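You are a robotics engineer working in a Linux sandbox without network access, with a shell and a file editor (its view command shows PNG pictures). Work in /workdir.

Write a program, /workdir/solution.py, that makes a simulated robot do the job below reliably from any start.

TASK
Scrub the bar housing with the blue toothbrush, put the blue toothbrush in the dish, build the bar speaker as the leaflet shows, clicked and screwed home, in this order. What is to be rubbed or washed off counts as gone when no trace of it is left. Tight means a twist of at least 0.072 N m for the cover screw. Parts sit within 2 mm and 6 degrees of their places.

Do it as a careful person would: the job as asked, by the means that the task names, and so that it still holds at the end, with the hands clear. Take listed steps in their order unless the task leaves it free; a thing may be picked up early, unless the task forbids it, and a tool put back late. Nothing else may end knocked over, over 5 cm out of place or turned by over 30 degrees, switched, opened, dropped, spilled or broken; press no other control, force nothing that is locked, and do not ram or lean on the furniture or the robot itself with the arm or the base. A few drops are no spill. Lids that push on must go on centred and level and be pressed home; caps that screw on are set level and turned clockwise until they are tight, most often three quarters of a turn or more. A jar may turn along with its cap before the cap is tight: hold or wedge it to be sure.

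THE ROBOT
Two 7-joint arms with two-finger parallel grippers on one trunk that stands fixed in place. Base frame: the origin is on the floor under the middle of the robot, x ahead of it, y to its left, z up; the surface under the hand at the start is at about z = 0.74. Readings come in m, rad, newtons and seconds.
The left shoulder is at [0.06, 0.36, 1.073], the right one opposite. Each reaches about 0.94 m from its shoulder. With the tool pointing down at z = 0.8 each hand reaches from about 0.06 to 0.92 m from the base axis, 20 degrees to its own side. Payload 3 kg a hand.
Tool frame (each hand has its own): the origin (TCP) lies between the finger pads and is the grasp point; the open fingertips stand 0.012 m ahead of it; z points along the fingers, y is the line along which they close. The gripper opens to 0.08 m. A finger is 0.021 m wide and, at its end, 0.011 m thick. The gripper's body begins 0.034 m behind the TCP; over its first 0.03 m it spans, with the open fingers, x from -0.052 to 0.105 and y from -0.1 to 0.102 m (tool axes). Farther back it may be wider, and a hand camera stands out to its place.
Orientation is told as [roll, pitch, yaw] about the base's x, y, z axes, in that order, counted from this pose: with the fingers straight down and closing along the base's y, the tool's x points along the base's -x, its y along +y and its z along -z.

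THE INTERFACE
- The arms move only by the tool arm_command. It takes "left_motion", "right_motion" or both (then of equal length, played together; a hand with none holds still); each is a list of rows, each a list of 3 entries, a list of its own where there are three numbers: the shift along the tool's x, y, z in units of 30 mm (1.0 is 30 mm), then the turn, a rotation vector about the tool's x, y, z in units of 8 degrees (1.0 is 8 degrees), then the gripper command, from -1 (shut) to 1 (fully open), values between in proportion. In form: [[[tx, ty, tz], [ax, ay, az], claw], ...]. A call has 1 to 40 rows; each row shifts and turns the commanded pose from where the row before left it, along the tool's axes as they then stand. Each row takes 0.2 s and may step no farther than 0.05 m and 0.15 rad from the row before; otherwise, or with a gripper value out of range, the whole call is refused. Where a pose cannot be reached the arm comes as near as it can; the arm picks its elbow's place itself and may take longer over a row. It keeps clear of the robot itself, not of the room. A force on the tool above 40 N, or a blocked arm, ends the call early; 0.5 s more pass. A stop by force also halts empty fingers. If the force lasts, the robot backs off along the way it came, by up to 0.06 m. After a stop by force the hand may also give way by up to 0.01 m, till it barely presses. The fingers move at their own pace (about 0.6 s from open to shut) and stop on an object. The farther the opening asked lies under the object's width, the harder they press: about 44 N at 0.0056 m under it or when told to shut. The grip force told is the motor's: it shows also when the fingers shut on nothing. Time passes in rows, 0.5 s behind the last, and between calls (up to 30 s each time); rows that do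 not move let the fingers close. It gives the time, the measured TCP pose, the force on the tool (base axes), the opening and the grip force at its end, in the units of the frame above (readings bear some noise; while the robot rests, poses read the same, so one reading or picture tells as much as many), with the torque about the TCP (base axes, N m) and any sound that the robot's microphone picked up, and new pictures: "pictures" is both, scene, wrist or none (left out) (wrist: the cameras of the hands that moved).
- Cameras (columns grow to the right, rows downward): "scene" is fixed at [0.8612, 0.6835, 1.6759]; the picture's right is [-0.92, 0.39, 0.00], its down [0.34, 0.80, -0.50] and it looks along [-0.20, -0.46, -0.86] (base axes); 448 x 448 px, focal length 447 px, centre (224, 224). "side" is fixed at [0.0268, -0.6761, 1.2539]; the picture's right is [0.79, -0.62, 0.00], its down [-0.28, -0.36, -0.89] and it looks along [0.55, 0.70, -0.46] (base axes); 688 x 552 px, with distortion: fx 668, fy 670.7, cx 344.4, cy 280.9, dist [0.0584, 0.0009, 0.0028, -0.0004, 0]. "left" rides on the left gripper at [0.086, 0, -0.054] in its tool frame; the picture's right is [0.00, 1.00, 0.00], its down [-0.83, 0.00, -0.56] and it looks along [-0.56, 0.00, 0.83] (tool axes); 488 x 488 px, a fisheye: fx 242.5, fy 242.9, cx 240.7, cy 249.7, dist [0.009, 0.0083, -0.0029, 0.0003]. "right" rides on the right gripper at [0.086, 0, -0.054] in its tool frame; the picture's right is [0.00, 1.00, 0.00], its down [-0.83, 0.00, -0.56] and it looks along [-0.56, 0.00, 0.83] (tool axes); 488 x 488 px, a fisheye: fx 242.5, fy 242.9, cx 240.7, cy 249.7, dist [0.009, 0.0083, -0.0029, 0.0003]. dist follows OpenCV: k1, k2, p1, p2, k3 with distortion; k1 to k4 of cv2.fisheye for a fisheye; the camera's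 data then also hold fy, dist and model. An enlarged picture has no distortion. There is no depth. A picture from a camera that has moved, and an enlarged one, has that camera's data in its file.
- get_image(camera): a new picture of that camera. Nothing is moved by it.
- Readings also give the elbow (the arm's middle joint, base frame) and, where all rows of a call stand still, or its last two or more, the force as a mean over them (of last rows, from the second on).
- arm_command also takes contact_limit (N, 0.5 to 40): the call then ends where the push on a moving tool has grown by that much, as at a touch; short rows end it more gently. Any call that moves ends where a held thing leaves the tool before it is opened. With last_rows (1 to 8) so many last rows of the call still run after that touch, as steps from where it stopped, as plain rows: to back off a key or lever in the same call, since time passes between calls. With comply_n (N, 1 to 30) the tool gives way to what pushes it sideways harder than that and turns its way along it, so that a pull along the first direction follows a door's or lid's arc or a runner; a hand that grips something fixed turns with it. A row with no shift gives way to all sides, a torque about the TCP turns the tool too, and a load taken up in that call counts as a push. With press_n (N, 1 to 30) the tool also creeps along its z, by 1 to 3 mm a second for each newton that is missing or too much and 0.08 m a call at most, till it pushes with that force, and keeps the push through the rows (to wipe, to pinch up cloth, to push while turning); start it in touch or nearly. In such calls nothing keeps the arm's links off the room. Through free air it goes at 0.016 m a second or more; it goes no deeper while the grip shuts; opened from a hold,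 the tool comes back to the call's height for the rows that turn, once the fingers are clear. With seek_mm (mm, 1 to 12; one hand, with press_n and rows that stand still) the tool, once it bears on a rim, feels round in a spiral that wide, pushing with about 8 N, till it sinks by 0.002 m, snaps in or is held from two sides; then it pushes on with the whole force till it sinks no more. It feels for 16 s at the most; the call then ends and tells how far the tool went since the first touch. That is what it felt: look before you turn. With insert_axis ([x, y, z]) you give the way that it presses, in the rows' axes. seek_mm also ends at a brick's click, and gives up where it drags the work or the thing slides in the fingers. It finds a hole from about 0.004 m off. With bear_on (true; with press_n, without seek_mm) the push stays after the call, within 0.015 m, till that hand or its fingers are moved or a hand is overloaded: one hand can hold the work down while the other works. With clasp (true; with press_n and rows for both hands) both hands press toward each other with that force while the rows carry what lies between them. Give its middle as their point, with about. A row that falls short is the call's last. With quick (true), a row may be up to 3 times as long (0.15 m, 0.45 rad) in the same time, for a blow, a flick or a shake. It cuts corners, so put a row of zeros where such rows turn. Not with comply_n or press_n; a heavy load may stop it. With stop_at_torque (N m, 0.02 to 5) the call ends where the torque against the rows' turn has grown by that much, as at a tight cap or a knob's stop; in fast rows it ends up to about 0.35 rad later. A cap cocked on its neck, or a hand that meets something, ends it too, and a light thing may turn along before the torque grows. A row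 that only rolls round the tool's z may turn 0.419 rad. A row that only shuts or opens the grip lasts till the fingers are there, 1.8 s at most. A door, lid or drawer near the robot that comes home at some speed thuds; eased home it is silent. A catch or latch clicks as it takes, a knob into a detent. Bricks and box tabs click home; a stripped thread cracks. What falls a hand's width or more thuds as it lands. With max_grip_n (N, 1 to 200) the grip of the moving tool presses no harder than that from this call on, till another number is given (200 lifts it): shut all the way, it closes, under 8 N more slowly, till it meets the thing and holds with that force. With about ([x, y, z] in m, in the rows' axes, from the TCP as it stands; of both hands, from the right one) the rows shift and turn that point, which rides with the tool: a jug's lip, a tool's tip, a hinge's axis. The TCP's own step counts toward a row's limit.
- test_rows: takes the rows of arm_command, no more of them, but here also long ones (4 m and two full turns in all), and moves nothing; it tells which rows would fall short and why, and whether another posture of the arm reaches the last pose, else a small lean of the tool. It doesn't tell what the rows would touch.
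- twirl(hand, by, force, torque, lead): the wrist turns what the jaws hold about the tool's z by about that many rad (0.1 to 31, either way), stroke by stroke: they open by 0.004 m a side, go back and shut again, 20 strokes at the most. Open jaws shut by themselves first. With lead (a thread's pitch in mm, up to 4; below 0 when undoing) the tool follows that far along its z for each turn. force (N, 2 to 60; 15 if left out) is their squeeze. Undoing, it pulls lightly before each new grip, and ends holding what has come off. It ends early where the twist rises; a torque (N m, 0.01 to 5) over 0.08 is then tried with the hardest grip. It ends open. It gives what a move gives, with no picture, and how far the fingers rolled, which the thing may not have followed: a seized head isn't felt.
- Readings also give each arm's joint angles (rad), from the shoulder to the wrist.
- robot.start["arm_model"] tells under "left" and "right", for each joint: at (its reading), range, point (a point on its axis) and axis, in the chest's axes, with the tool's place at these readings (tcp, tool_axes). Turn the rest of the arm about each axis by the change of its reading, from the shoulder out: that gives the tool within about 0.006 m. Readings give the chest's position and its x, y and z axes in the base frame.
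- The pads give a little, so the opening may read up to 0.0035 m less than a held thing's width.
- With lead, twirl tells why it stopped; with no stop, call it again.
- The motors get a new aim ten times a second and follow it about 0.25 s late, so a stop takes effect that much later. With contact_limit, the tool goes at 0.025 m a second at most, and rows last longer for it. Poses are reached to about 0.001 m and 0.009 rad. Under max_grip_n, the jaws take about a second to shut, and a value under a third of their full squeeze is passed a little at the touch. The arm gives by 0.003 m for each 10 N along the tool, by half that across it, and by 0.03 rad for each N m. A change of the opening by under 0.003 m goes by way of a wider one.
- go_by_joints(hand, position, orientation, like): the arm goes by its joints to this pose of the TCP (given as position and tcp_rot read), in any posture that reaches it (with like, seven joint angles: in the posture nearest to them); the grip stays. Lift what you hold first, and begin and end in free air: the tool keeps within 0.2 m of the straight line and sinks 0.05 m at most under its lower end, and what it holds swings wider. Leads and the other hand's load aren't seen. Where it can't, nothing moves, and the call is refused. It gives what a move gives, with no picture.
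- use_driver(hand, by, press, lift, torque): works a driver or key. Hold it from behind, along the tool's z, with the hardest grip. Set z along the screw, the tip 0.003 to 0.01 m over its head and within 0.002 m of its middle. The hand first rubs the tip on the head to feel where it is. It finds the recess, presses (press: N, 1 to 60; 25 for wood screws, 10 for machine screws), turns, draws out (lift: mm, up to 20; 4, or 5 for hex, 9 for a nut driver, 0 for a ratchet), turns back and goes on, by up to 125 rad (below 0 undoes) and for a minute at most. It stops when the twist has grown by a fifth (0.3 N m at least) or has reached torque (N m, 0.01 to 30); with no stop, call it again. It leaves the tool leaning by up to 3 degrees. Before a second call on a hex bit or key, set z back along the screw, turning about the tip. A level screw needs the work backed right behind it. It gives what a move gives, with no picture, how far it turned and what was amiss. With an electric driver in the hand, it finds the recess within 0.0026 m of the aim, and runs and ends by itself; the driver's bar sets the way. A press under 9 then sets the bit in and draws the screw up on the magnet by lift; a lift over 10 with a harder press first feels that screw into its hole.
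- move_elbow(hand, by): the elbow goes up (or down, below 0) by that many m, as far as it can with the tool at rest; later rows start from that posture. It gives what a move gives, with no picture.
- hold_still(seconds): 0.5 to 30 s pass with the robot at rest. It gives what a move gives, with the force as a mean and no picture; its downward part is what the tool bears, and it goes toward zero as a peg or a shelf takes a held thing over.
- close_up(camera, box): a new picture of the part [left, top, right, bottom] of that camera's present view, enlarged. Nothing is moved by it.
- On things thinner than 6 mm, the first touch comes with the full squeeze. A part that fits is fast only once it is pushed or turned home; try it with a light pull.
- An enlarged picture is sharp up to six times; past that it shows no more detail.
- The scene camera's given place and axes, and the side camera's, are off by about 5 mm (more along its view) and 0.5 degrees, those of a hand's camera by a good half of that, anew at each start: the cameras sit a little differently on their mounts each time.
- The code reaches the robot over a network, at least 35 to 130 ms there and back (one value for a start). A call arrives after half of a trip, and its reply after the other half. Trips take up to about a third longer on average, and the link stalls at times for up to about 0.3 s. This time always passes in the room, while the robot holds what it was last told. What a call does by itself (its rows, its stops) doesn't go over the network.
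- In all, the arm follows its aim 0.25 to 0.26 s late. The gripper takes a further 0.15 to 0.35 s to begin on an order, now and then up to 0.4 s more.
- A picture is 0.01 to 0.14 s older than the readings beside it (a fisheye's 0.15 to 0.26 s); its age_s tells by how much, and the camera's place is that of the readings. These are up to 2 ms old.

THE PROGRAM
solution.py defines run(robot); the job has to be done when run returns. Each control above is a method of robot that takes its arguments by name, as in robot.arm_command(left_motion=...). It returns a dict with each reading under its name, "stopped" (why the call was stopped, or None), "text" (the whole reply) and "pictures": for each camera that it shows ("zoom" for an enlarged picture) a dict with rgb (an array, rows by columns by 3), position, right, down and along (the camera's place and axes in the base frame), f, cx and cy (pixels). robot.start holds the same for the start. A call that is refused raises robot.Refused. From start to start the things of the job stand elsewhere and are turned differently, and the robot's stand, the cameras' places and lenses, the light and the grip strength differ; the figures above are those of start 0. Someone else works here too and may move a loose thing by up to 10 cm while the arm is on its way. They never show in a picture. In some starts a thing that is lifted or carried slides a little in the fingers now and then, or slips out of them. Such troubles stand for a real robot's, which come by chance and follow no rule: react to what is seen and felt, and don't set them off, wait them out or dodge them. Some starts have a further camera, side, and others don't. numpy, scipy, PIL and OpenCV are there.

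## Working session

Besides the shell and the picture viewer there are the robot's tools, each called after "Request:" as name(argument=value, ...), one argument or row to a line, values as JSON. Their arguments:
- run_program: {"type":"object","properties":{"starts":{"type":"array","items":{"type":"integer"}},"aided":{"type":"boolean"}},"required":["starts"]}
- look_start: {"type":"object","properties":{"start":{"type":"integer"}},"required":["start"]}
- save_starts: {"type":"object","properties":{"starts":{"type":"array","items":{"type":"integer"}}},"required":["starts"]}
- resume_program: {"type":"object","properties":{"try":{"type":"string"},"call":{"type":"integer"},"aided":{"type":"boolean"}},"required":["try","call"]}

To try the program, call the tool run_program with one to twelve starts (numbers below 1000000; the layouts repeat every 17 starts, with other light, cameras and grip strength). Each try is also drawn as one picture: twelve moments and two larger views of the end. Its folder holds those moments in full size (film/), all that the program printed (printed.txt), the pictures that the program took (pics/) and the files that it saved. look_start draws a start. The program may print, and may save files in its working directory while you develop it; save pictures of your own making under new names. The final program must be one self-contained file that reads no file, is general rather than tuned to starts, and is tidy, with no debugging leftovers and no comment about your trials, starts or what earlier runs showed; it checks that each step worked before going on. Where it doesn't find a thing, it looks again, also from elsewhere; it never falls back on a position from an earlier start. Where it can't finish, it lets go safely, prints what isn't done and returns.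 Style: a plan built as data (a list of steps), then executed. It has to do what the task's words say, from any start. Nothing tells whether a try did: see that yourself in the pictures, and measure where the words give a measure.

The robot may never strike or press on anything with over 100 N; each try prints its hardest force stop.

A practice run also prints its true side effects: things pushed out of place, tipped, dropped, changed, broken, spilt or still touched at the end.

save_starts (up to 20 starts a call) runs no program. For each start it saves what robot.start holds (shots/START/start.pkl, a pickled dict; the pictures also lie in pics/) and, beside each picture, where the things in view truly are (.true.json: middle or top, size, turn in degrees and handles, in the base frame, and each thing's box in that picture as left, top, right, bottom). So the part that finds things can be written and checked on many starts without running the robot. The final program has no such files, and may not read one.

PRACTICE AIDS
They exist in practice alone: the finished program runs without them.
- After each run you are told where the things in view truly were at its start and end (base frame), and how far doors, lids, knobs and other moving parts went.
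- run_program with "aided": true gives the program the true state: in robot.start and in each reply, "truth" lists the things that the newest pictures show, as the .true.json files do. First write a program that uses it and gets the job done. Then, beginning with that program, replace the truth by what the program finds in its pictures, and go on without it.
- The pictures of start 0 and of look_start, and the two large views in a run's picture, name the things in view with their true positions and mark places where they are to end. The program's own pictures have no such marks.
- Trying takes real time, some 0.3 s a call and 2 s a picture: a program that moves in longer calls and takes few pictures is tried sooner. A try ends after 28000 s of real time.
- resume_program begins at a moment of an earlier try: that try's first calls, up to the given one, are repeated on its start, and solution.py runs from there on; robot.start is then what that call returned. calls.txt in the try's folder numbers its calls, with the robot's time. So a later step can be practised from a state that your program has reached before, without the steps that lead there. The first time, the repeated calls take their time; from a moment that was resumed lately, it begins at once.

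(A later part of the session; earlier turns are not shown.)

```bash
cd /workdir; cat src/3_relief.py src/4_vision.py
```

```text
# ---------------------------------------------------------------------------------------------------------------------
# The bench seen from above

class Grid:
    """Square cells over a level rectangle: rows run along x, columns along y."""

    def __init__(self, low, high, cell):
        self.low, self.cell = np.array(low[:2], float), cell
        self.size = tuple(np.ceil((np.array(high[:2]) - self.low) / cell).astype(int) + 1)

    def places(self, z=0.0):
        x, y = (np.indices(self.size) * self.cell) + self.low[:, None, None]
        return np.stack([x, y, np.broadcast_to(z, self.size)], -1)

    def index(self, points):
        cells = np.clip(np.rint((points[..., :2] - self.low) / self.cell), 0, np.subtract(self.size, 1)).astype(int)
        return cells[..., 0], cells[..., 1]

    def disc(self, radius):
        steps = np.arange(-int(radius / self.cell), int(radius / self.cell) + 1) * self.cell
        return (np.hypot(*np.meshgrid(steps, steps)) <= radius + 0.2 * self.cell).astype(np.uint8)


class Relief:
    """The heights and colours of the bodies' upper sides. What stays above it can come and go vertically."""

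    def __init__(self, bodies, grid, ground=TABLE):
        self.grid, self.widened = grid, {}
        self.heights, self.colours = np.full(grid.size, ground, np.float32), np.full(grid.size, "", "U8")
        places = grid.places()
        for body in bodies:
            for solid in body.shape.solids:
                rows, columns = grid.index(carried(body.pose, solid.corners))
                window = np.s_[rows.min():rows.max() + 1, columns.min():columns.max() + 1]
                planes = solid.planes @ inv(body.pose)
                steep = np.where(np.abs(planes[:, 2]) < 1e-4, 1e-4, planes[:, 2])
                levels = -(places[window][..., :2] @ planes[:, :2].T + planes[:, 3]) / steep
                top = levels[..., steep > 0].min(-1)
                higher = (top >= levels[..., steep < 0].max(-1)) & (top > self.heights[window])
                self.heights[window][higher], self.colours[window][higher] = top[higher], solid.colour or ""

    def under(self, points, margin=0.0):
        """The greatest height within the margin of each point."""
        if margin not in self.widened:
            self.widened[margin] = cv2.dilate(self.heights, self.grid.disc(margin))
        return self.widened[margin][self.grid.index(points)]

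    def headroom(self, points, margin=0.0):
        return (points[..., 2] - self.under(points, margin)).min(-1)


def around(point, half, cell):
    return Grid(np.subtract(point[:2], half), np.add(point[:2], half), cell)
# ---------------------------------------------------------------------------------------------------------------------
# Seeing

def sample(image, pixels):
    """The image's values at these pixels."""
    rows = pixels.reshape(-1, pixels.shape[-2], 2).astype(np.float32)
    values = cv2.remap(image, rows, None, cv2.INTER_LINEAR, borderMode=cv2.BORDER_REPLICATE)
    return values.reshape(pixels.shape[:-1] + image.shape[2:])


def blurred(image, sigma):
    return cv2.GaussianBlur(image, (0, 0), sigma)


def tints(rgb):
    """Red and blue against green, and brightness, as logarithms."""
    red, green, blue = np.moveaxis(np.log(rgb + 8), -1, 0)
    return np.stack([red - green, blue - green, (red + green + blue) / 3], -1)


def likeness(tint, colour):
    """How well tints, told against the mat's, suit a colour: from 0 to 1."""
    low, high = np.array(COLOURS[colour], np.float32).T
    beyond = np.maximum(np.maximum(low - tint, tint - high), 0) / np.float32([0.035, 0.035, 0.15])
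    return np.exp(-(beyond ** 2).sum(-1))


def mat_tint(rgb):
    """The tint of the bluish mat that fills much of this picture."""
    tint = tints(blurred(rgb.astype(np.float32), 1.5))[::3, ::3].reshape(-1, 3)
    tint = tint[tint[:, 1] - tint[:, 0] > 0.12]
    middle = np.median(tint, 0)
    for _ in range(5):
        middle = np.median(tint[norm(tint[:, :2] - middle[:2], axis=1) < 0.05], 0)
    return middle


@dataclass
class Eye:
    """A hand's camera: where it sits on the tool, and the tint that the table's mat has in its pictures."""
    mount: np.ndarray
    mat: np.ndarray = None


class View:
    """An enlarged picture, with the pose and the opening of the hand that took it."""

    def __init__(self, picture, eye, tool, opening):
        self.eye, self.tool, self.hand = eye, tool, hand_bodies(tool, opening)
        self.rgb = picture["rgb"].astype(np.float32)
        self.focal, self.centre = picture["f"], np.array([picture["cx"], picture["cy"]]) - 0.5
        self.size = np.array(self.rgb.shape[1::-1])
        self.maps = {}

    @property
    def camera(self):
        return self.tool @ self.eye.mount

    def project(self, points):
        """The pixels of the points, and the picture's scale there in pixels per mm."""
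        local = carried(inv(self.camera), points)
        scale = self.focal / np.maximum(local[..., 2], 1)
        return local[..., :2] * scale[..., None] + self.centre, scale

    def shows(self, points, others=()):
        """Which points are in the picture, not hidden by the hand or by the other bodies."""
        pixels = self.project(points)[0]
        seen = ((pixels > 3) & (pixels < self.size - 4)).all(1)
        for body in [*self.hand, *others]:
            if seen.any():
                seen[seen] = ~body.hides(points[seen], self.camera[:3, 3])
        return seen

    @cached_property
    def tint(self):
        return tints(blurred(self.rgb, 1.0)) - self.eye.mat

    @cached_property
    def slopes(self):
        """Per pixel: the squared colour gradient, in units of a faint edge, as a vector of twice its angle."""
        smooth = blurred(self.rgb, 1.1)
        across, down = np.gradient(smooth, axis=1), np.gradient(smooth, axis=0)
        slopes = np.stack([(across ** 2 - down ** 2).sum(2), 2 * (across * down).sum(2)], -1)
        slopes /= blurred(smooth.mean(2), 2)[..., None] + 30
        return slopes / (12 * np.quantile(norm(slopes, axis=2), 0.35) + 0.03)

    def edge_map(self, sigma):
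        sigma = round(max(sigma, 1))
        if sigma not in self.maps:
            size = norm(self.slopes, axis=2, keepdims=True)
            self.maps[sigma] = blurred(self.slopes / (size + 2 * np.sqrt(size) + 1e-6), sigma) * max(sigma / 2, 1)
        return self.maps[sigma]

    def colour_map(self, colour):
        if colour not in self.maps:
            self.maps[colour] = likeness(self.tint, colour)
        return self.maps[colour]

    def outline(self, body, others, spacing=5):
        """The body's edge samples that this view shows: points, directions, and lengths in pixels."""
        points, directions, left, right, lengths, crease, lot = body.shape.edges
        to_eye = carried(inv(body.pose), self.camera[:3, 3]) - points
        front, back = (to_eye * left).sum(1) > 0, (to_eye * right).sum(1) > 0
        placed = carried(body.pose, points)
        pixels, scale = self.project(placed)
        lengths = lengths * scale * norm(np.cross(unit(to_eye), directions), axis=1)
        kept = np.flatnonzero(((front != back) | (front & crease)) & (lot < lengths / spacing))
        kept = kept[self.shows(placed[kept], [body, *others])]
        return points[kept], directions[kept], np.maximum(lengths[kept], spacing)

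    def crossings(self, points, directions):
        """Pixels and scale of edge samples, and the direction across the edge in the picture."""
        pixels, scale = self.project(points)
        along = unit(self.project(points + 0.1 * directions)[0] - pixels)
        return pixels, scale, along[:, ::-1] * (1, -1)

    def nearest_edges(self, pixels, across, window):
        """The offset of the likeliest edge across each sample, in pixels, and its strength from 0 to 1."""
        steps = np.arange(-np.ceil(2.5 * window) - 1, np.ceil(2.5 * window) + 2)
        slopes = sample(self.slopes, pixels[:, None] + across[:, None] * steps[:, None])
        profile = np.sqrt(np.maximum((slopes * doubled(across)[:, None]).sum(-1), 0))
        before, here, after = profile[:, :-2], profile[:, 1:-1], profile[:, 2:]
        strength = here ** 2 / (here ** 2 + here + 1) * ((here >= before) & (here >= after))
        offsets = steps[1:-1] + (after - before) / np.maximum(4 * here - 2 * before - 2 * after, 1e-6)
        best = np.arange(len(pixels)), (strength * np.exp(-(steps[1:-1] / window) ** 2 / 2)).argmax(1)
        return np.where(strength[best] > 0, offsets[best], 0), strength[best]

    def colour_match(self, body, poses, others):
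        """Per pose, the summed likeness of the skin samples that this view shows; and how many those are."""
        points, normals, owner = body.shape.skin
        placed = carried(body.pose, points)
        facing = (unit(self.camera[:3, 3] - placed) * (normals @ body.pose[:3, :3].T)).sum(1)
        kept = np.flatnonzero(facing > np.maximum(2 * lots(len(points), 4)[:, 3], 0.2))
        kept = kept[self.shows(placed[kept], [body, *others])]
        colours = np.array([solid.colour or "" for solid in body.shape.solids])[owner[kept]]
        total = np.zeros(len(poses))
        for colour in set(colours) - {""}:
            pixels = self.project(carried(poses, points[kept[colours == colour]]))[0]
            total += sample(self.colour_map(colour), pixels).sum(1)
        return total, (colours != "").sum()


def doubled(directions):
    x, y = directions.T
    return np.c_[x * x - y * y, 2 * x * y]


@dataclass
class Guess:
    """Where a body may be: near its pose, shifted along and turned about the axes of `pivot` by about `spread`."""
    body: Body
    spread: tuple
    pivot: np.ndarray = None
    odds: float = 1.0  # below 1 for an unusual way to lie
    floor: float = 0.0  # no corner can be lower

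    def __post_init__(self):
        self.spread = np.array(self.spread, float)
        if self.pivot is None:
            self.pivot = frame(self.body.middle)

    def poses(self, changes):
        return self.pivot @ nudged(np.eye(4), changes) @ inv(self.pivot) @ self.body.pose


@dataclass(eq=False)
class Fit:
    """A measured body; `edges` and `colour` tell from 0 to 1 how well the pictures bear it out."""
    body: Body
    edges: float = 0.0
    colour: float = 0.0
    seen: float = 0.0
    odds: float = 1.0

    @property
    def quality(self):
        return self.edges * (0.3 + 0.7 * self.colour) * self.odds

    @property
    def good(self):
        return self.seen > 60 and self.quality > self.body.kind.least


def scan(guess, views, others, centre=np.zeros(6), share=2.0, count=500):
    """Try many changes within that share of the guess's spread; returns the best score and change, and their step."""
    travel = share * guess.spread * np.r_[1, 1, 1, [np.radians(guess.body.shape.radius)] * 3]
    step = 0.6 * max(np.prod(1 + 1.5 * travel) / count, 1) ** (1 / max((travel > 1).sum(), 1))
    changes = centre + ((lots(count, 6) + 0.5) % 1 * 2 - 1) * share * guess.spread
    poses = guess.poses(changes)
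    body = replace(guess.body, pose=poses[0])
    edges, colours, lengths, skin = np.zeros(count), np.zeros(count), 1e-6, 1e-6
    for view in views:
        scale = min(view.project(body.middle)[1], 15)
        points, directions, weights = view.outline(body, others, np.clip(body.shape.radius * scale / 10, 4, 20))
        if len(points):
            across = view.crossings(carried(body.pose, points), directions @ body.pose[:3, :3].T)[2]
            found = sample(view.edge_map(step * scale), view.project(carried(poses, points))[0])
            edges, lengths = edges + (found * doubled(across)).sum(-1) @ weights, lengths + weights.sum()
            total, samples = view.colour_match(body, poses, others)
            colours, skin = colours + total, skin + samples
    scores = edges / lengths + 0.5 * colours / skin
    return scores.max(), changes[scores.argmax()], step


def refine(guess, views, others, change=np.zeros(6), window=1.0, eye=None):
    """Draw the body's edges onto the pictures' edges. With `eye`, that camera's mount is corrected as well."""
    spreads = np.r_[guess.spread, MOUNT_SPREAD if eye else np.zeros(6)] + 1e-4
    state, mount = np.r_[change, np.zeros(6)], eye and eye.mount
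    for step, share in enumerate([1, 1, 0.7, 0.5, 0.35, 0.25, 0.25]):
        body = replace(guess.body, pose=guess.poses(state[:6]))
        if step in (0, 3):
            outlines = [(view, *view.outline(body, others)) for view in views]
        rows = [edge_equations(view, body, guess.pivot, *outline, window * share)
                for view, *outline in outlines if len(outline[0])]
        if not rows:
            return Fit(body)
        jacobian, misses, strengths, lengths, blurs = map(np.concatenate, zip(*rows))
        delta = np.zeros(12)
        for _ in range(4):
            left = misses - jacobian @ delta
            weights = strengths * lengths / 40 / blurs ** 2 / (1 + (left / np.maximum(blurs, window * share / 2)) ** 2)
            delta = np.linalg.solve((jacobian.T * weights) @ jacobian + np.diag(spreads ** -2),
                                    (jacobian.T * weights) @ misses - state / spreads ** 2)
        state = state + delta
        if eye:
            eye.mount = mount @ nudged(np.eye(4), state[6:])
    body = replace(guess.body, pose=guess.poses(state[:6]))
    support = strengths * np.exp(-((misses - jacobian @ delta) / blurs) ** 2 / 8)
    totals, samples = zip(*[view.colour_match(body, body.pose[None], others) for view in views])
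    return Fit(body, support @ lengths / lengths.sum(), (sum(totals)[0] + 2) / (sum(samples) + 3), lengths.sum())


def edge_equations(view, body, pivot, points, directions, lengths, window):
    """How far each edge sample misses its edge, in mm, and how changes of the body and the camera alter that."""
    points = carried(body.pose, points)
    pixels, scale, across = view.crossings(points, directions @ body.pose[:3, :3].T)
    offsets, strengths = view.nearest_edges(pixels, across, max(window * np.median(scale), 1.2))
    camera = view.camera
    pull = np.c_[across, -((pixels - view.centre) * across).sum(1) / view.focal] @ camera[:3, :3].T
    columns = []
    for about, sign in ((pivot, 1), (camera, -1)):
        local = sign * pull @ about[:3, :3]
        columns += [local, np.radians(np.cross(carried(inv(about), points), local))]
    return np.hstack(columns), offsets / scale, strengths, lengths, np.hypot(0.5 / scale, 0.15)


def measure(guesses, views, others, tries=3):
    """The best fit among the likeliest of some guesses, each narrowed down from coarse to fine."""
    fits = [Fit(guesses[0].body)]
    scans = [(scan(guess, views, others), guess) for guess in guesses]
    scans.sort(key=lambda entry: -entry[0][0] * entry[1].odds)
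    for (_, change, step), guess in scans[:tries]:
        for share in (1, 0.5, 0.25, 0.12):
            if step > 1.2:
                _, change, step = scan(guess, views, others, change, share)
        fit = refine(guess, views, others, change, 1.5 * step)
        sunk = max(guess.floor - fit.body.corners[:, 2].min(), 0)
        fits.append(replace(fit, odds=guess.odds / (1 + (sunk / 2) ** 2)))
    return max(fits, key=lambda fit: fit.quality)


def fit_mount(body, views, others):
    """Measure a body on the table, and with it where the camera of the views sits; returns the fit and the mount."""
    eye, equations, results = views[0].eye, [], []
    eye.mount = MOUNT
    for view in views:
        point = carried(view.camera, (0, 0, 180))
        seen = measure([Guess(body, (3.5, 3.5, 4, 0, 0, 0.7), frame(point))], [view], others).body
        equations.append(np.c_[-view.camera[:3, :3], np.eye(3)[:, :2], np.radians(np.cross(UP, point - body.middle)),
                               carried(seen.pose @ inv(body.pose), point) - point])
    for system in map(np.vstack, combinations(equations, len(views) - 1)):
        *shift, x, y, yaw = np.linalg.lstsq(system[:, :-1], system[:, -1], rcond=None)[0]
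        eye.mount, fit = MOUNT @ frame(shift), Fit(replace(body, pose=nudged(body.pose, (x, y, 0, 0, 0, yaw))))
        for window in (2, 1):
            fit = refine(Guess(fit.body, (3, 3, 0, 0, 0, 1)), views, others, window=window, eye=eye)
        results.append((fit, eye.mount))
    return max(results, key=lambda result: result[0].edges)


def mosaic(views, colours, grid, height, others, floor=TABLE):
    """How well each cell at this height suits each colour in the views that see it best; and which cells are seen.
    A cell counts as unseen where the hand or one of the other bodies is on its line of sight to the floor."""
    coarse = Grid(grid.low, grid.low + np.subtract(grid.size, 1) * grid.cell, max(grid.cell, 5)).places(height)
    sums, total = {colour: np.zeros(grid.size, np.float32) for colour in colours}, np.zeros(grid.size, np.float32)
    stretch = np.diag([grid.cell / max(grid.cell, 5)] * 2 + [1])
    for view in views:
        eye = view.camera[:3, 3]
        points = eye + (coarse - eye) * (eye[2] - floor - 1) / (eye[2] - height)
        clear = cv2.erode(view.shows(points.reshape(-1, 3)).reshape(coarse.shape[:2]).astype(np.uint8), None) > 0
        clear[clear] = view.shows(points[clear], others)
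        if not clear.any():
            continue
        weights = clear * unit(eye - points)[..., 2] ** 6 * view.project(points)[1] ** 2
        lens = np.array([[view.focal, 0, view.centre[0]], [0, view.focal, view.centre[1]], [0, 0, 1]])
        plane = np.array([[0, grid.cell, grid.low[0]], [grid.cell, 0, grid.low[1]], [0, 0, height], [0, 0, 1]])
        weights = warped(weights.astype(np.float32), stretch, grid)
        weights *= warped(np.ones(view.rgb.shape[:2], np.float32), lens @ inv(view.camera)[:3] @ plane, grid) > 0.99
        total += weights
        for colour in colours:
            sums[colour] += weights * warped(view.colour_map(colour), lens @ inv(view.camera)[:3] @ plane, grid)
    return {colour: sums[colour] / (total + 1e-6) for colour in colours}, total > 1e-4


def warped(image, to_image, grid):
    return cv2.warpPerspective(image, to_image, grid.size[::-1], flags=cv2.INTER_LINEAR | cv2.WARP_INVERSE_MAP)


def resting(kind, rest):
    """The pose in which the kind lies so on z = 0, with its middle over the origin."""
    turned = Body(kind, rest)
    return frame(-np.r_[turned.middle[:2], turned.corners[:, 2].min()]) @ rest


def spins(kind, rest):
    """Whether the kind, lying so, is the same at any yaw."""
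    return kind.turns == 24 and abs(rest[2, 2]) > 0.99


def sightings(kind, views, area, others, floor, count):
    """The places at which the colours suit the kind as seen from above, best first, as (score, x, y, yaw, rest)."""
    size = kind.shape.radius
    grid = Grid(area[0] - size - 8, area[1] + size + 8, max(1.0, size / 30))
    within = ((grid.places()[..., :2] > area[0]) & (grid.places()[..., :2] < area[1])).all(-1)
    relief = Relief(others, grid)
    taken = (relief.under(grid.places(), 2.5) > floor + 1.2) | (relief.heights < floor - 3)
    tall = [body for body in others if body.corners[:, 2].max() > floor + 10]
    found = []
    for rest in kind.rests:
        span = (-kind.swing, kind.swing) if kind.swing else (0, 180 if kind.turns == 2 else 360)
        yaws = [0] if spins(kind, rest) else np.arange(*span, np.clip(700 / size, 3, 30))
        patch = around((0, 0), grid.cell * np.ceil((size + 6) / grid.cell + 2), grid.cell)
        tops = [Relief([Body(kind, pose(yaw=yaw) @ resting(kind, rest))], patch, 0) for yaw in yaws]
        for top in tops:
            top.colours[top.heights > 80] = ""
        colours, counts = np.unique(tops[0].colours[tops[0].colours != ""], return_counts=True)
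        key = colours[counts.argmax()]
        height = floor + 0.8 * tops[0].heights[tops[0].colours == key].mean()
        maps, seen = mosaic(views, colours, grid, height, tall, floor)
        blobs = cv2.connectedComponents(((maps[key] > 0.5) | ~seen).astype(np.uint8))[1]
        too_big = (np.bincount(blobs.ravel())[blobs] > 5 * counts.sum()) & (blobs > 0) & (size < 60)
        maps, scores = {colour: maps[colour] * ~taken * np.float32(1 - 0.5 * too_big) for colour in colours}, []
        for top in tops:
            inside = (top.heights > 0).astype(np.uint8)
            ring = cv2.dilate(inside, patch.disc(4 + 2 * grid.cell)) - cv2.dilate(inside, patch.disc(grid.cell))
            kernels = {colour: (top.colours == colour) / counts.sum() for colour in colours}
            kernels[key] = kernels[key] - 0.8 * ring / ring.sum()
            scores.append(sum(cv2.filter2D(maps[colour], -1, kernels[colour].astype(np.float32)) for colour in colours))
        best, which = np.max(scores, 0) * within, np.argmax(scores, 0)
        for _ in range(count):
            cell = np.unravel_index(best.argmax(), best.shape)
            if best[cell] < 0.1:
                break
            found.append((best[cell], *(grid.low + np.array(cell) * grid.cell), yaws[which[cell]], rest))
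            cv2.circle(best, cell[::-1], int(0.7 * size / grid.cell), 0, -1)
    found.sort(key=lambda entry: -entry[0])
    return [entry for k, entry in enumerate(found)
            if all(norm(np.subtract(entry[1:3], better[1:3])) > 0.3 * size for better in found[:k])]


def ways_to_lie(body, floor, loose, turn):
    """Guesses for a body whose place from above is about known: flat on the floor, or raised and leaning."""
    kind, guesses = body.kind, []
    rest = min(kind.rests, key=lambda rest: angle_between(rest[2, :3], body.pose[2, :3]))
    odds = 1.0 if rest is kind.rests[0] else 0.9
    turn = 0 if spins(kind, rest) else turn
    for level, play, tilt, chance in [(0, 0.1, 0.1, 1), (9, 3, 0.7, 0.93), (2, 2, 9, 0.88)][:3 if kind.grips else 1]:
        start = levelled(body.pose, rest[2, :3]) if tilt < 5 else body.pose
        start = frame(np.r_[body.middle[:2] - Body(kind, start).middle[:2],
                            floor + level - Body(kind, start).corners[:, 2].min()]) @ start
        guesses.append(Guess(Body(kind, start), (loose, loose, play, tilt, tilt, turn), None, odds * chance,
                             floor + (level > 5) * 5))
    return guesses


def other_rests(body, floor):
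    """Guesses for all the ways in which a small body may lie at its place, if it has several."""
    kind = body.kind
    return [Guess(Body(kind, pose(*body.middle[:2], floor, yaw=yaw) @ resting(kind, rest)),
                  (1.5, 1.5, 0.1, 0.1, 0.1, 0) if spins(kind, rest) else (1.5, 1.5, 0.3, 1.5, 1.5, 9),
                  odds=1.0 if rest is kind.rests[0] else 0.9)
            for rest in kind.rests if len(kind.rests) > 1 for yaw in ([0] if spins(kind, rest) else range(0, 360, 30))]


def levelled(start, axis):
    """The pose turned by the least that brings this axis of its own upright."""
    turn = Rotation.align_vectors([UP], [start[:3, :3] @ axis])[0]
    return frame(start[:3, 3], turn.as_matrix() @ start[:3, :3])


def best_views(views, body, others, count=3):
    """The views that show most of the body, and most clearly."""
    points = carried(body.pose, body.shape.skin[0][::10])
    worth = [view.shows(points, [other for other in others if other.middle[2] > body.middle[2] + 10]).mean() ** 2
             * view.project(body.middle)[1] for view in views]
    return [views[k] for k in np.argsort(worth)[::-1][:count] if worth[k] > 0.02 * max(worth)]


def search(kind, views, area, others, count=1, floor=TABLE):
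    """The fits of the kind in the views, best first; the search ends once `count` of them are beyond doubt."""
    fits, size = [], kind.shape.radius
    for score, x, y, yaw, rest in sightings(kind, views, area, others, floor, count + 5):
        sure = [fit for fit in fits if fit.quality > kind.least + 0.15]
        if len(sure) >= count and all(norm(fit.body.middle[:2] - (x, y)) > size for fit in sure):
            continue
        flips = [0] if kind.turns == 2 or kind.swing or kind.lookalikes or spins(kind, rest) else [0, 180]
        starts = [Body(kind, pose(x, y, floor, yaw=yaw + flip) @ resting(kind, rest)) for flip in flips]
        loose = 1 + size / 40 + np.ptp(starts[0].corners[:, 2]) / 12
        guesses = [guess for start in starts for guess in ways_to_lie(start, floor, loose, np.clip(400 / size, 3, 12))]
        chosen = best_views(views, starts[0], others, 3 if size < 80 else 6)
        fit = measure(guesses + other_rests(starts[0], floor), chosen, others, tries=5)
        if kind.lookalikes:
            turned = [Guess(Body(kind, fit.body.pose @ pose(yaw=yaw)), (0.2, 0.2, 0.1, 0.1, 0.1, 6), odds=fit.odds)
                      for yaw in kind.lookalikes]
            fit = measure(turned, chosen, others, len(turned))
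        fit.body.views, fit.odds = tuple(chosen), fit.odds * min(1, 0.5 + 0.7 * score)
        rivals = [other for other in fits if norm(other.body.middle - fit.body.middle) < size]
        if fit.seen > 60 and all(fit.quality > other.quality for other in rivals):
            fits = [other for other in fits if other not in rivals] + [fit]
    return sorted(fits, key=lambda fit: -fit.quality)


def mat_area(views, area):
    """The corners of the level rectangle that the mat covers within the area."""
    grid = Grid(*area, 3)
    mat = cv2.morphologyEx((mosaic(views, ["mat"], grid, TABLE, [])[0]["mat"] > 0.8).astype(np.uint8),
                           cv2.MORPH_OPEN, grid.disc(9))
    cells = [np.flatnonzero(mat.sum(axis) > 0.2 * mat.sum(axis).max())[[0, -1]] for axis in (1, 0)]
    return grid.low + np.transpose(cells) * grid.cell + [[2], [-2]]
```

```bash
cd /workdir; cat src/5_arms.py src/6_plans.py
```

```text
# ---------------------------------------------------------------------------------------------------------------------
# The arms

DOWN = pose(pitch=180)
UPPER_ARM, FOREARM, REACH = 327, 392.5, 712
FLANGE, WRIST = 207, 88  # from the TCP back along the tool, and from there across to the wrist


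class Setback(Exception):
    """Something went otherwise than planned; the step may be tried again."""


def box_skin(low, high, spacing):
    axes = [np.linspace(a, b, int(np.ceil((b - a) / spacing)) + 1) for a, b in zip(low, high)]
    points = np.stack(np.meshgrid(*axes), -1).reshape(-1, 3)
    return points[((points == low) | (points == high)).any(1)]


FINGER_SKIN = np.vstack([box_skin((-9, 0, -4), (9, 11.5, 12), 2.3), box_skin((-10.5, 0, -34), (10.5, 25, -4), 3.5)])
HAND_SKIN = np.vstack([box_skin((-22, -103, -112), (22, 103, -34), 12), box_skin((-51, -16, -80), (-27, 16, -42), 12),
                       box_skin((75, -18, -84), (111, 18, -47), 12), box_skin((22, -10, -100), (80, 10, -65), 20),
                       box_skin((10, -75, -160), (75, -10, -115), 22),
                       *(circle(44, z) for z in range(-210, -100, 25))])
HAND_CORNERS = np.vstack([box_skin((-22, -103, -112), (22, 103, -34), 300), box_skin((75, -18, -84), (111, 18, -47), 300)])
FOREARM_BALL = np.vstack([circle(58, 0), circle(50, -29), circle(29, -50)[::2], [(0, 0, -58)]])


def fingers(opening):
    finger = FINGER_SKIN + (0, opening / 2, 0)
    return np.vstack([finger, finger * (1, -1, 1)])


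class Arm:
    """One arm with its camera. `load` is the body that it holds, and `hold` that body's pose in the tool's frame."""

    def __init__(self, robot, name):
        start = robot.start
        chest = frame(1000 * np.array(start["chest position"]), np.transpose(start["chest axes"]))
        self.robot, self.name, self.reading = robot, name, start
        self.shoulder = carried(chest, 1000 * np.array(start["arm_model"][name]["point"][0]))
        self.side = np.sign(self.shoulder[1])
        self.lens = {key: start["pictures"][name][key] for key in ("f", "cx", "cy")}
        self.eye = Eye(MOUNT, mat_tint(start["pictures"][name]["rgb"]))
        self.claw, self.load, self.hold = 1.0, None, None
        self.width = None  # of the load, between the pads
        self.origin = None  # the tool's pose where the load was taken
        self.clicked = False  # whether the load was heard to snap in, and not to pop out again
        self.aim = self.tool  # the pose that the arm is told to hold; it follows in steps of 1 mm and half a degree

    def read(self, what):
        return np.array(self.reading[f"{self.name}_{what}"])

    @property
    def tool(self):
        return frame(1000 * self.read("position"), Rotation.from_euler("xyz", self.read("tcp_rot")).as_matrix()) @ DOWN

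    @property
    def opening(self):
        return 1000 * float(self.read("opening"))

    @property
    def yaw(self):
        return np.degrees(np.arctan2(-self.tool[0, 1], self.tool[1, 1]))

    def posture(self, tools):
        """For each tool pose, with the elbow up: the wrist, the elbow, and the last joint's turn from its middle."""
        along = tools[..., :3, 2]
        flange, elbow = tools[..., :3, 3] - FLANGE * along, self.shoulder
        for _ in range(3):
            outward = unit(np.cross(along, np.cross(flange - elbow, along)))
            wrist = flange - WRIST * outward
            span, ahead = norm(wrist - self.shoulder, axis=-1, keepdims=True), unit(wrist - self.shoulder)
            foot = np.clip((span ** 2 + UPPER_ARM ** 2 - FOREARM ** 2) / (2 * span), -UPPER_ARM, UPPER_ARM)
            elbow = self.shoulder + foot * ahead + np.sqrt(UPPER_ARM ** 2 - foot ** 2) * unit(UP - ahead * ahead[..., 2:])
        twist = np.degrees(np.arctan2(*(-(outward * tools[..., :3, axis]).sum(-1) for axis in (1, 0))))
        return wrist, elbow, (twist + 45 * self.side + 180) % 360 - 180

    def strain(self, tools):
        """What each tool pose costs in reach and in the last joint's turn; infinite where the arm cannot take it."""
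        wrist, _, twist = self.posture(tools)
        spare = REACH - norm(wrist - self.shoulder, axis=-1)
        cost = np.maximum(25 - spare, 0) / 8 + np.maximum(np.abs(twist) - 130, 0) / 10
        return np.where((spare > 0) & (np.abs(twist) < 154), cost, np.inf)

    def bulk(self, tools):
        """Points on the hand's body, the camera, the wrist and the forearm, for each tool pose."""
        wrist, elbow, _ = self.posture(tools)
        centres = wrist[..., None, :] + (elbow - wrist)[..., None, :] * np.linspace(0, 0.6, 7)[:, None]
        forearm = (centres[..., None, :] + FOREARM_BALL).reshape(tools.shape[:-2] + (-1, 3))
        return np.concatenate([carried(tools, HAND_SKIN), forearm], axis=-2)

    def tips(self, tools):
        """Points on the fingers and on what they hold, for each tool pose."""
        held = [carried(self.hold, np.vstack([self.load.shape.skin[0], self.load.shape.corners]))] if self.load else []
        return carried(tools, np.vstack([fingers(self.opening), *held]))

    def way_to(self, goal):
        """Closely spaced poses from here to the goal; the hand turns the way round that its last joint allows."""
        ends = np.array([self.aim, goal])
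        swings = np.array([Rotation.align_vectors([end[:3, 2]], [-UP])[0].as_rotvec(degrees=True) for end in ends])
        level = Rotation.from_rotvec(-swings, degrees=True).as_matrix() @ ends[:, :3, :3]
        yaws, twists = np.degrees(np.arctan2(-level[:, 0, 1], level[:, 1, 1])), self.posture(ends)[2]
        yaws[1] -= 360 * np.round((np.diff(yaws) - np.diff(twists))[0] / 360)
        stops = np.c_[ends[:, :3, 3], swings, yaws]
        count = int(np.abs(np.diff(stops, axis=0) / (33, 33, 33, 6, 6, 6, 8)).max()) + 2
        return np.array([nudged(pose(yaw=stop[6]) @ DOWN, stop[:6]) for stop in np.linspace(*stops, count)])

    def call(self, control, **arguments):
        try:
            self.reading = getattr(self.robot, control)(**arguments)
        except self.robot.Refused as refusal:
            raise Setback(f"the robot refused: {refusal}") from refusal
        for sound in re.findall("snap|pop", " ".join(re.findall("^heard: .*", self.reading["text"], re.MULTILINE))):
            self.clicked = sound == "snap"
        if self.load:
            kind, self.load.pose = self.load.kind, self.tool @ self.hold
            if self.opening < self.width / 3 or "left the" in (self.reading["stopped"] or ""):
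                self.open(self.width + 2)
                raise Setback(f"the {kind.name} slipped out of the fingers")

    def command(self, rows, **options):
        """Play rows of shifts and turns in the tool's axes; returns whether a touch ended them."""
        rows = [[list(np.divide(row[:3], 30)), list(np.divide(row[3:], 8)), self.claw] for row in rows]
        for first in range(0, len(rows), 40):
            self.call("arm_command", **{f"{self.name}_motion": rows[first:first + 40]}, **options)
            stopped = self.reading["stopped"] or ""
            if "as much as was asked" in stopped or (stopped and "seek_mm" in options):
                return True
            if stopped or "out of reach" in self.reading["text"]:
                raise Setback(f"the {self.name} arm did not get through: {stopped or 'out of reach'}")
        return False

    def follow(self, poses, step=45, rest=0, **options):
        """Go through the poses in straight lines, then wait for `rest` rows; returns whether a touch came first."""
        rows, poses = [], [self.aim, *poses]
        for here, there in zip(poses, poses[1:]):
            change = change_between(here, there)
            count = int(max(norm(change[:3]) / step, norm(change[3:]) / 8.3)) + 1
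            rows += [(change.reshape(2, 3) @ axes).ravel() / count
                     for axes in nudged(here, np.outer(np.arange(count) / count, change))[:, :3, :3]]
        try:
            touched = self.command(rows + [np.zeros(6)] * rest, **options)
        finally:
            self.aim = self.tool
        miss = change_between(poses[-1], self.tool)
        if not touched and "press_n" not in options and norm(miss[3:]) < 0.8:
            trust = 0.5 if norm(poses[-1][:3, 3] - poses[0][:3, 3]) < 30 and norm(miss[:3]) < 2.5 else 0.85
            self.aim = frame(trust * miss[:3]) @ poses[-1]
        return touched

    def rise(self, height):
        self.follow([raised(self.aim, height)])

    def feel_down(self, goal, step=2, limit=3):
        """Go slowly to the goal; returns whether a touch came first."""
        return self.follow([goal], step, contact_limit=limit)

    def line_up(self, goal, point):
        """Go over the goal at the present height; returns the goal, shifted so that this point of the tool's frame
        gets to its place although the hand is turned a little otherwise than it is told."""
        self.follow([raised(goal, self.aim[2, 3] - goal[2, 3])], rest=1)
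        return frame((goal - self.tool)[:3, :3] @ point) @ goal

    def press(self, force, poses=(), step=7, rest=8, **options):
        """Push straight down with the force, while going through the poses."""
        self.follow(poses, step, rest, press_n=force, insert_axis=list(-self.tool[2, :3]), **options)

    def ease(self):
        """Take back a push that lasts."""
        self.call("hold_still", seconds=0.5)
        force = self.read("force")
        if norm(force) > 2.5:
            self.follow([frame(force * (0.15, 0.15, 0.35)) @ self.aim])
            self.aim = self.tool

    def open(self, width):
        self.claw, self.load = min(width / 40 - 1, 1), None
        self.command([np.zeros(6)])

    def shut(self, force):
        self.claw = -1
        self.command([np.zeros(6)], max_grip_n=force)
        self.call("hold_still", seconds=0.5)

    def picture(self, point, size):
        """An enlarged picture, about `size` across, around the point."""
        self.call("hold_still", seconds=1.0)
        local = carried(inv(self.tool @ self.eye.mount), point)
        pixel = self.lens["f"] * np.arctan2(norm(local[:2]), local[2]) * unit(local[:2])
        half = int(np.clip(self.lens["f"] * np.arctan(size / 2 / norm(local)), 40, 150))
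        u, v = np.clip(pixel + (self.lens["cx"], self.lens["cy"]), half + 1, 486 - half).astype(int).tolist()
        picture = self.robot.close_up(camera=self.name, box=[u - half, v - half, u + half, v + half])["pictures"]["zoom"]
        axes = np.transpose([picture[axis] for axis in ("right", "down", "along")]) @ MOUNT[:3, :3].T
        return View(picture, self.eye, frame(self.tool[:3, 3], Rotation.from_matrix(axes).as_matrix()), self.opening)
# ---------------------------------------------------------------------------------------------------------------------
# Choosing where to look from and how to take hold

BENCH = Grid((150, -850), (1250, 850), 2)
FINGER_ROOM = dict(sides=[(0.5, 7), (1.5, 3), (3, 0)], least=0, enough=2.5)
BULK_ROOM = dict(sides=[(7, 6), (12, 2), (20, 0)], least=3, enough=10)
GAPS = [(5, 0), (2.5, 1.5)]  # between an open finger and the thing, and what so little costs


def tightness(relief, points, sides, least, enough):
    """The cost of the room beside and below each set of points; infinite where there is less than the least below."""
    rooms = np.array([relief.headroom(points, side) for side, _ in sides])
    costs = 4 * (np.maximum(enough - rooms, 0) / (enough - least)) ** 2 + [[cost] for _, cost in sides]
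    return np.where(rooms > least, costs, np.inf).min(0)


def slant(tools):
    return angle_between(tools[..., :3, 2], -UP)


class Site:
    """A place for the hand to work at. `litter` tells the heights of whatever else may lie there."""

    def __init__(self, bodies, point, litter):
        self.bench, self.close, self.litter = Relief(bodies, BENCH), Relief(bodies, around(point, 120, 0.5)), litter

    def admits(self, tools, opening):
        """A quick test of tool poses, by the corners of the hand and of the fingertips."""
        tips = [(x, y * (opening / 2 + out), 12) for x in (-9, 9) for y in SIGNS for out in (0, 11.5)]
        return (self.bench.headroom(carried(tools, HAND_CORNERS), 7) > BULK_ROOM["least"]) & \
            (self.close.headroom(carried(tools, tips), 0.5) > FINGER_ROOM["least"])

    def cost(self, arm, tools, opening):
        tips, bulk = carried(tools, fingers(opening)), arm.bulk(tools)
        cluttered = (self.litter.headroom(tips) < 0) | (self.litter.headroom(bulk, 6) < 0)
        return tightness(self.close, tips, **FINGER_ROOM) + tightness(self.bench, bulk, **BULK_ROOM) + 6 * cluttered


@dataclass
class Goals:
    """Poses of which any will do for a thing, with what each costs."""
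    poses: np.ndarray
    costs: np.ndarray

    def ease(self, arm, grips, twists):
        """The tool poses for each grip and goal, and their costs in open space."""
        tools = self.poses @ grips[..., None, :, :]
        turning = np.abs(arm.posture(tools)[2] - twists[..., None]) / 200
        return tools, self.costs + arm.strain(tools) + slant(tools) / 12 + turning

    def best(self, arm, grip, twist, opening, site):
        """The cost and the pose of the goal that is easiest with this grip."""
        tools, costs = self.ease(arm, grip, np.array(twist))
        within = np.isfinite(costs) & site.admits(tools, opening)
        costs[~within] = np.inf
        if within.any():
            costs[within] += site.cost(arm, tools[within], opening)
        return costs.min(), self.poses[costs.argmin()]


@dataclass
class Grasp:
    """The tool's pose in the thing's frame before and after the fingers shut, and the opening for coming down."""
    grip: Grip = None
    before: np.ndarray = None
    after: np.ndarray = None
    opening: float = 0
    cost: float = 45


@cache
def grip_poses(grip, sideways, roll, skew):
    """The tool's poses for the grip, rolled and skewed so far about the pads' touch: before and after the fingers
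    shut, and their costs. With `sideways` they include those that come from the thing's side."""
    tilts = grip.tilts + (60, -60, 75, -75, 90, -90) * sideways
    choices = np.array([(*top, *rest) for top, *rest in product(grip.tops, grip.yaws, tilts, grip.bites,
                                                                (0, 3.5, -3.5, 6.5, -6.5))])
    tops, (yaws, tilts, bites, offsets) = choices[:, :3], choices[:, 3:].T
    touches, turns, pads = np.tile(np.eye(4), (3, len(choices), 1, 1))
    turns[:, :3, :3] = Rotation.from_euler("ZY", np.c_[yaws, tilts + 180], degrees=True).as_matrix()
    touches[:, :3, 3], pads[:, :3, 3] = tops - np.outer(bites / 2, UP), np.c_[offsets, 0 * bites, bites / 2 - 12]
    costs = 4 * (1 - bites / grip.bites[0]) + (offsets / 4) ** 2 + norm(tops - grip.tops[0], axis=1) / 20
    return *(touches @ pose(yaw=yaw) @ turns @ pose(roll=roll) @ pads for yaw in (skew, 0)), costs


def best_grasp(arm, body, site, goals, goal_site, shunned=()):
    """The cheapest grasp with which the arm can take the body and bring it to one of the goals, or None."""
    best = Grasp()
    ways = [(5 * rank + 0.7 * abs(roll) + 0.3 * abs(skew), grip, roll, skew)
            for rank, grip in enumerate(body.kind.grips) for roll in (0, 5, -5, 10, -10, 15, -15)
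            for skew in (grip.skews if body.pose[2, 2] > 0.9 else [0])]
    for least, grip, roll, skew in sorted(ways, key=lambda way: way[0]):
        if least >= best.cost:
            break
        befores, afters, costs = grip_poses(grip, len(body.kind.rests) > 1, roll, skew)
        span = (grip.width + 26 * np.sin(np.radians(abs(skew)))) / np.cos(np.radians(skew))
        tools = body.pose @ befores
        twists = arm.posture(tools)[2]
        costs = least + costs + arm.strain(tools) + slant(tools) / 12 + np.abs(twists) / 200
        costs += 5 * np.any([norm(tools[:, :3, :3] - tool[:3, :3], axis=(1, 2)) < 0.4 for tool in shunned], axis=0)
        near = (costs < best.cost) & np.any([site.admits(tools, span + 2 * gap) for gap, _ in GAPS], axis=0)
        bounds = np.full(len(costs), np.inf)  # the costs in open space
        bounds[near] = costs[near] + goals.ease(arm, afters[near], twists[near])[1].min(-1)
        for picks in np.array_split(np.argsort(bounds), len(bounds) // 30 + 1):
            picks = picks[bounds[picks] < best.cost]
            if not len(picks):
                break
            rooms = np.array([site.cost(arm, tools[picks], span + 2 * gap) + cost for gap, cost in GAPS])
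            for pick, room, which in zip(picks, rooms.min(0), rooms.argmin(0)):
                if bounds[pick] + room < best.cost:
                    cost = costs[pick] + room + goals.best(arm, afters[pick], twists[pick], grip.width, goal_site)[0]
                    if cost < best.cost:
                        best = Grasp(grip, befores[pick], afters[pick], span + 2 * GAPS[which][0], cost)
    return best if best.grip else None


def vantage(arm, point, distance, yaw, lean, relief, bodies):
    """A tool pose from which the camera sees the point, about from that distance and yaw, and leaning so far."""
    sights = (8,) if arm.load else (24, 8)  # between the fingers' direction and the line of sight
    choices = np.array(list(product(range(0, 360, 15), (0, 15, 30), (0, 40, 90, 160), sights)))
    tools = np.array([frame(point) @ pose(pitch=-lean - more, yaw=yaw + turn) @ pose(z=distance + back, pitch=sight)
                      @ DOWN @ frame(-MOUNT[:3, 3]) for turn, more, back, sight in choices])
    costs = np.abs((choices[:, 0] + 180) % 360 - 180) / 70 + choices[:, 1:] @ (0.15, 0.02, -0.02)
    costs += 2 * arm.strain(tools)
    best, least = None, np.inf
    for k in np.argsort(costs):
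        if costs[k] >= least:
            break
        if min(relief.headroom(points, 20) for points in (arm.tips(tools[k]), arm.bulk(tools[k]))) > 15:
            marks = circle(6, 4) + point
            hidden = np.any([body.hides(marks, carried(tools[k], MOUNT[:3, 3])) for body in bodies] or [[0]], axis=0)
            if costs[k] + 12 * hidden.mean() < least:
                best, least = tools[k], costs[k] + 12 * hidden.mean()
    if best is None:
        raise Setback(f"the {arm.name} hand finds no place to look from")
    return best


def arched(heights):
    """The lowest arch that stays above these heights."""
    steps = np.arange(len(heights))
    return np.max([np.interp(steps, ends, heights[list(ends)], -np.inf, -np.inf) for ends in combinations(steps, 2)], 0)
```

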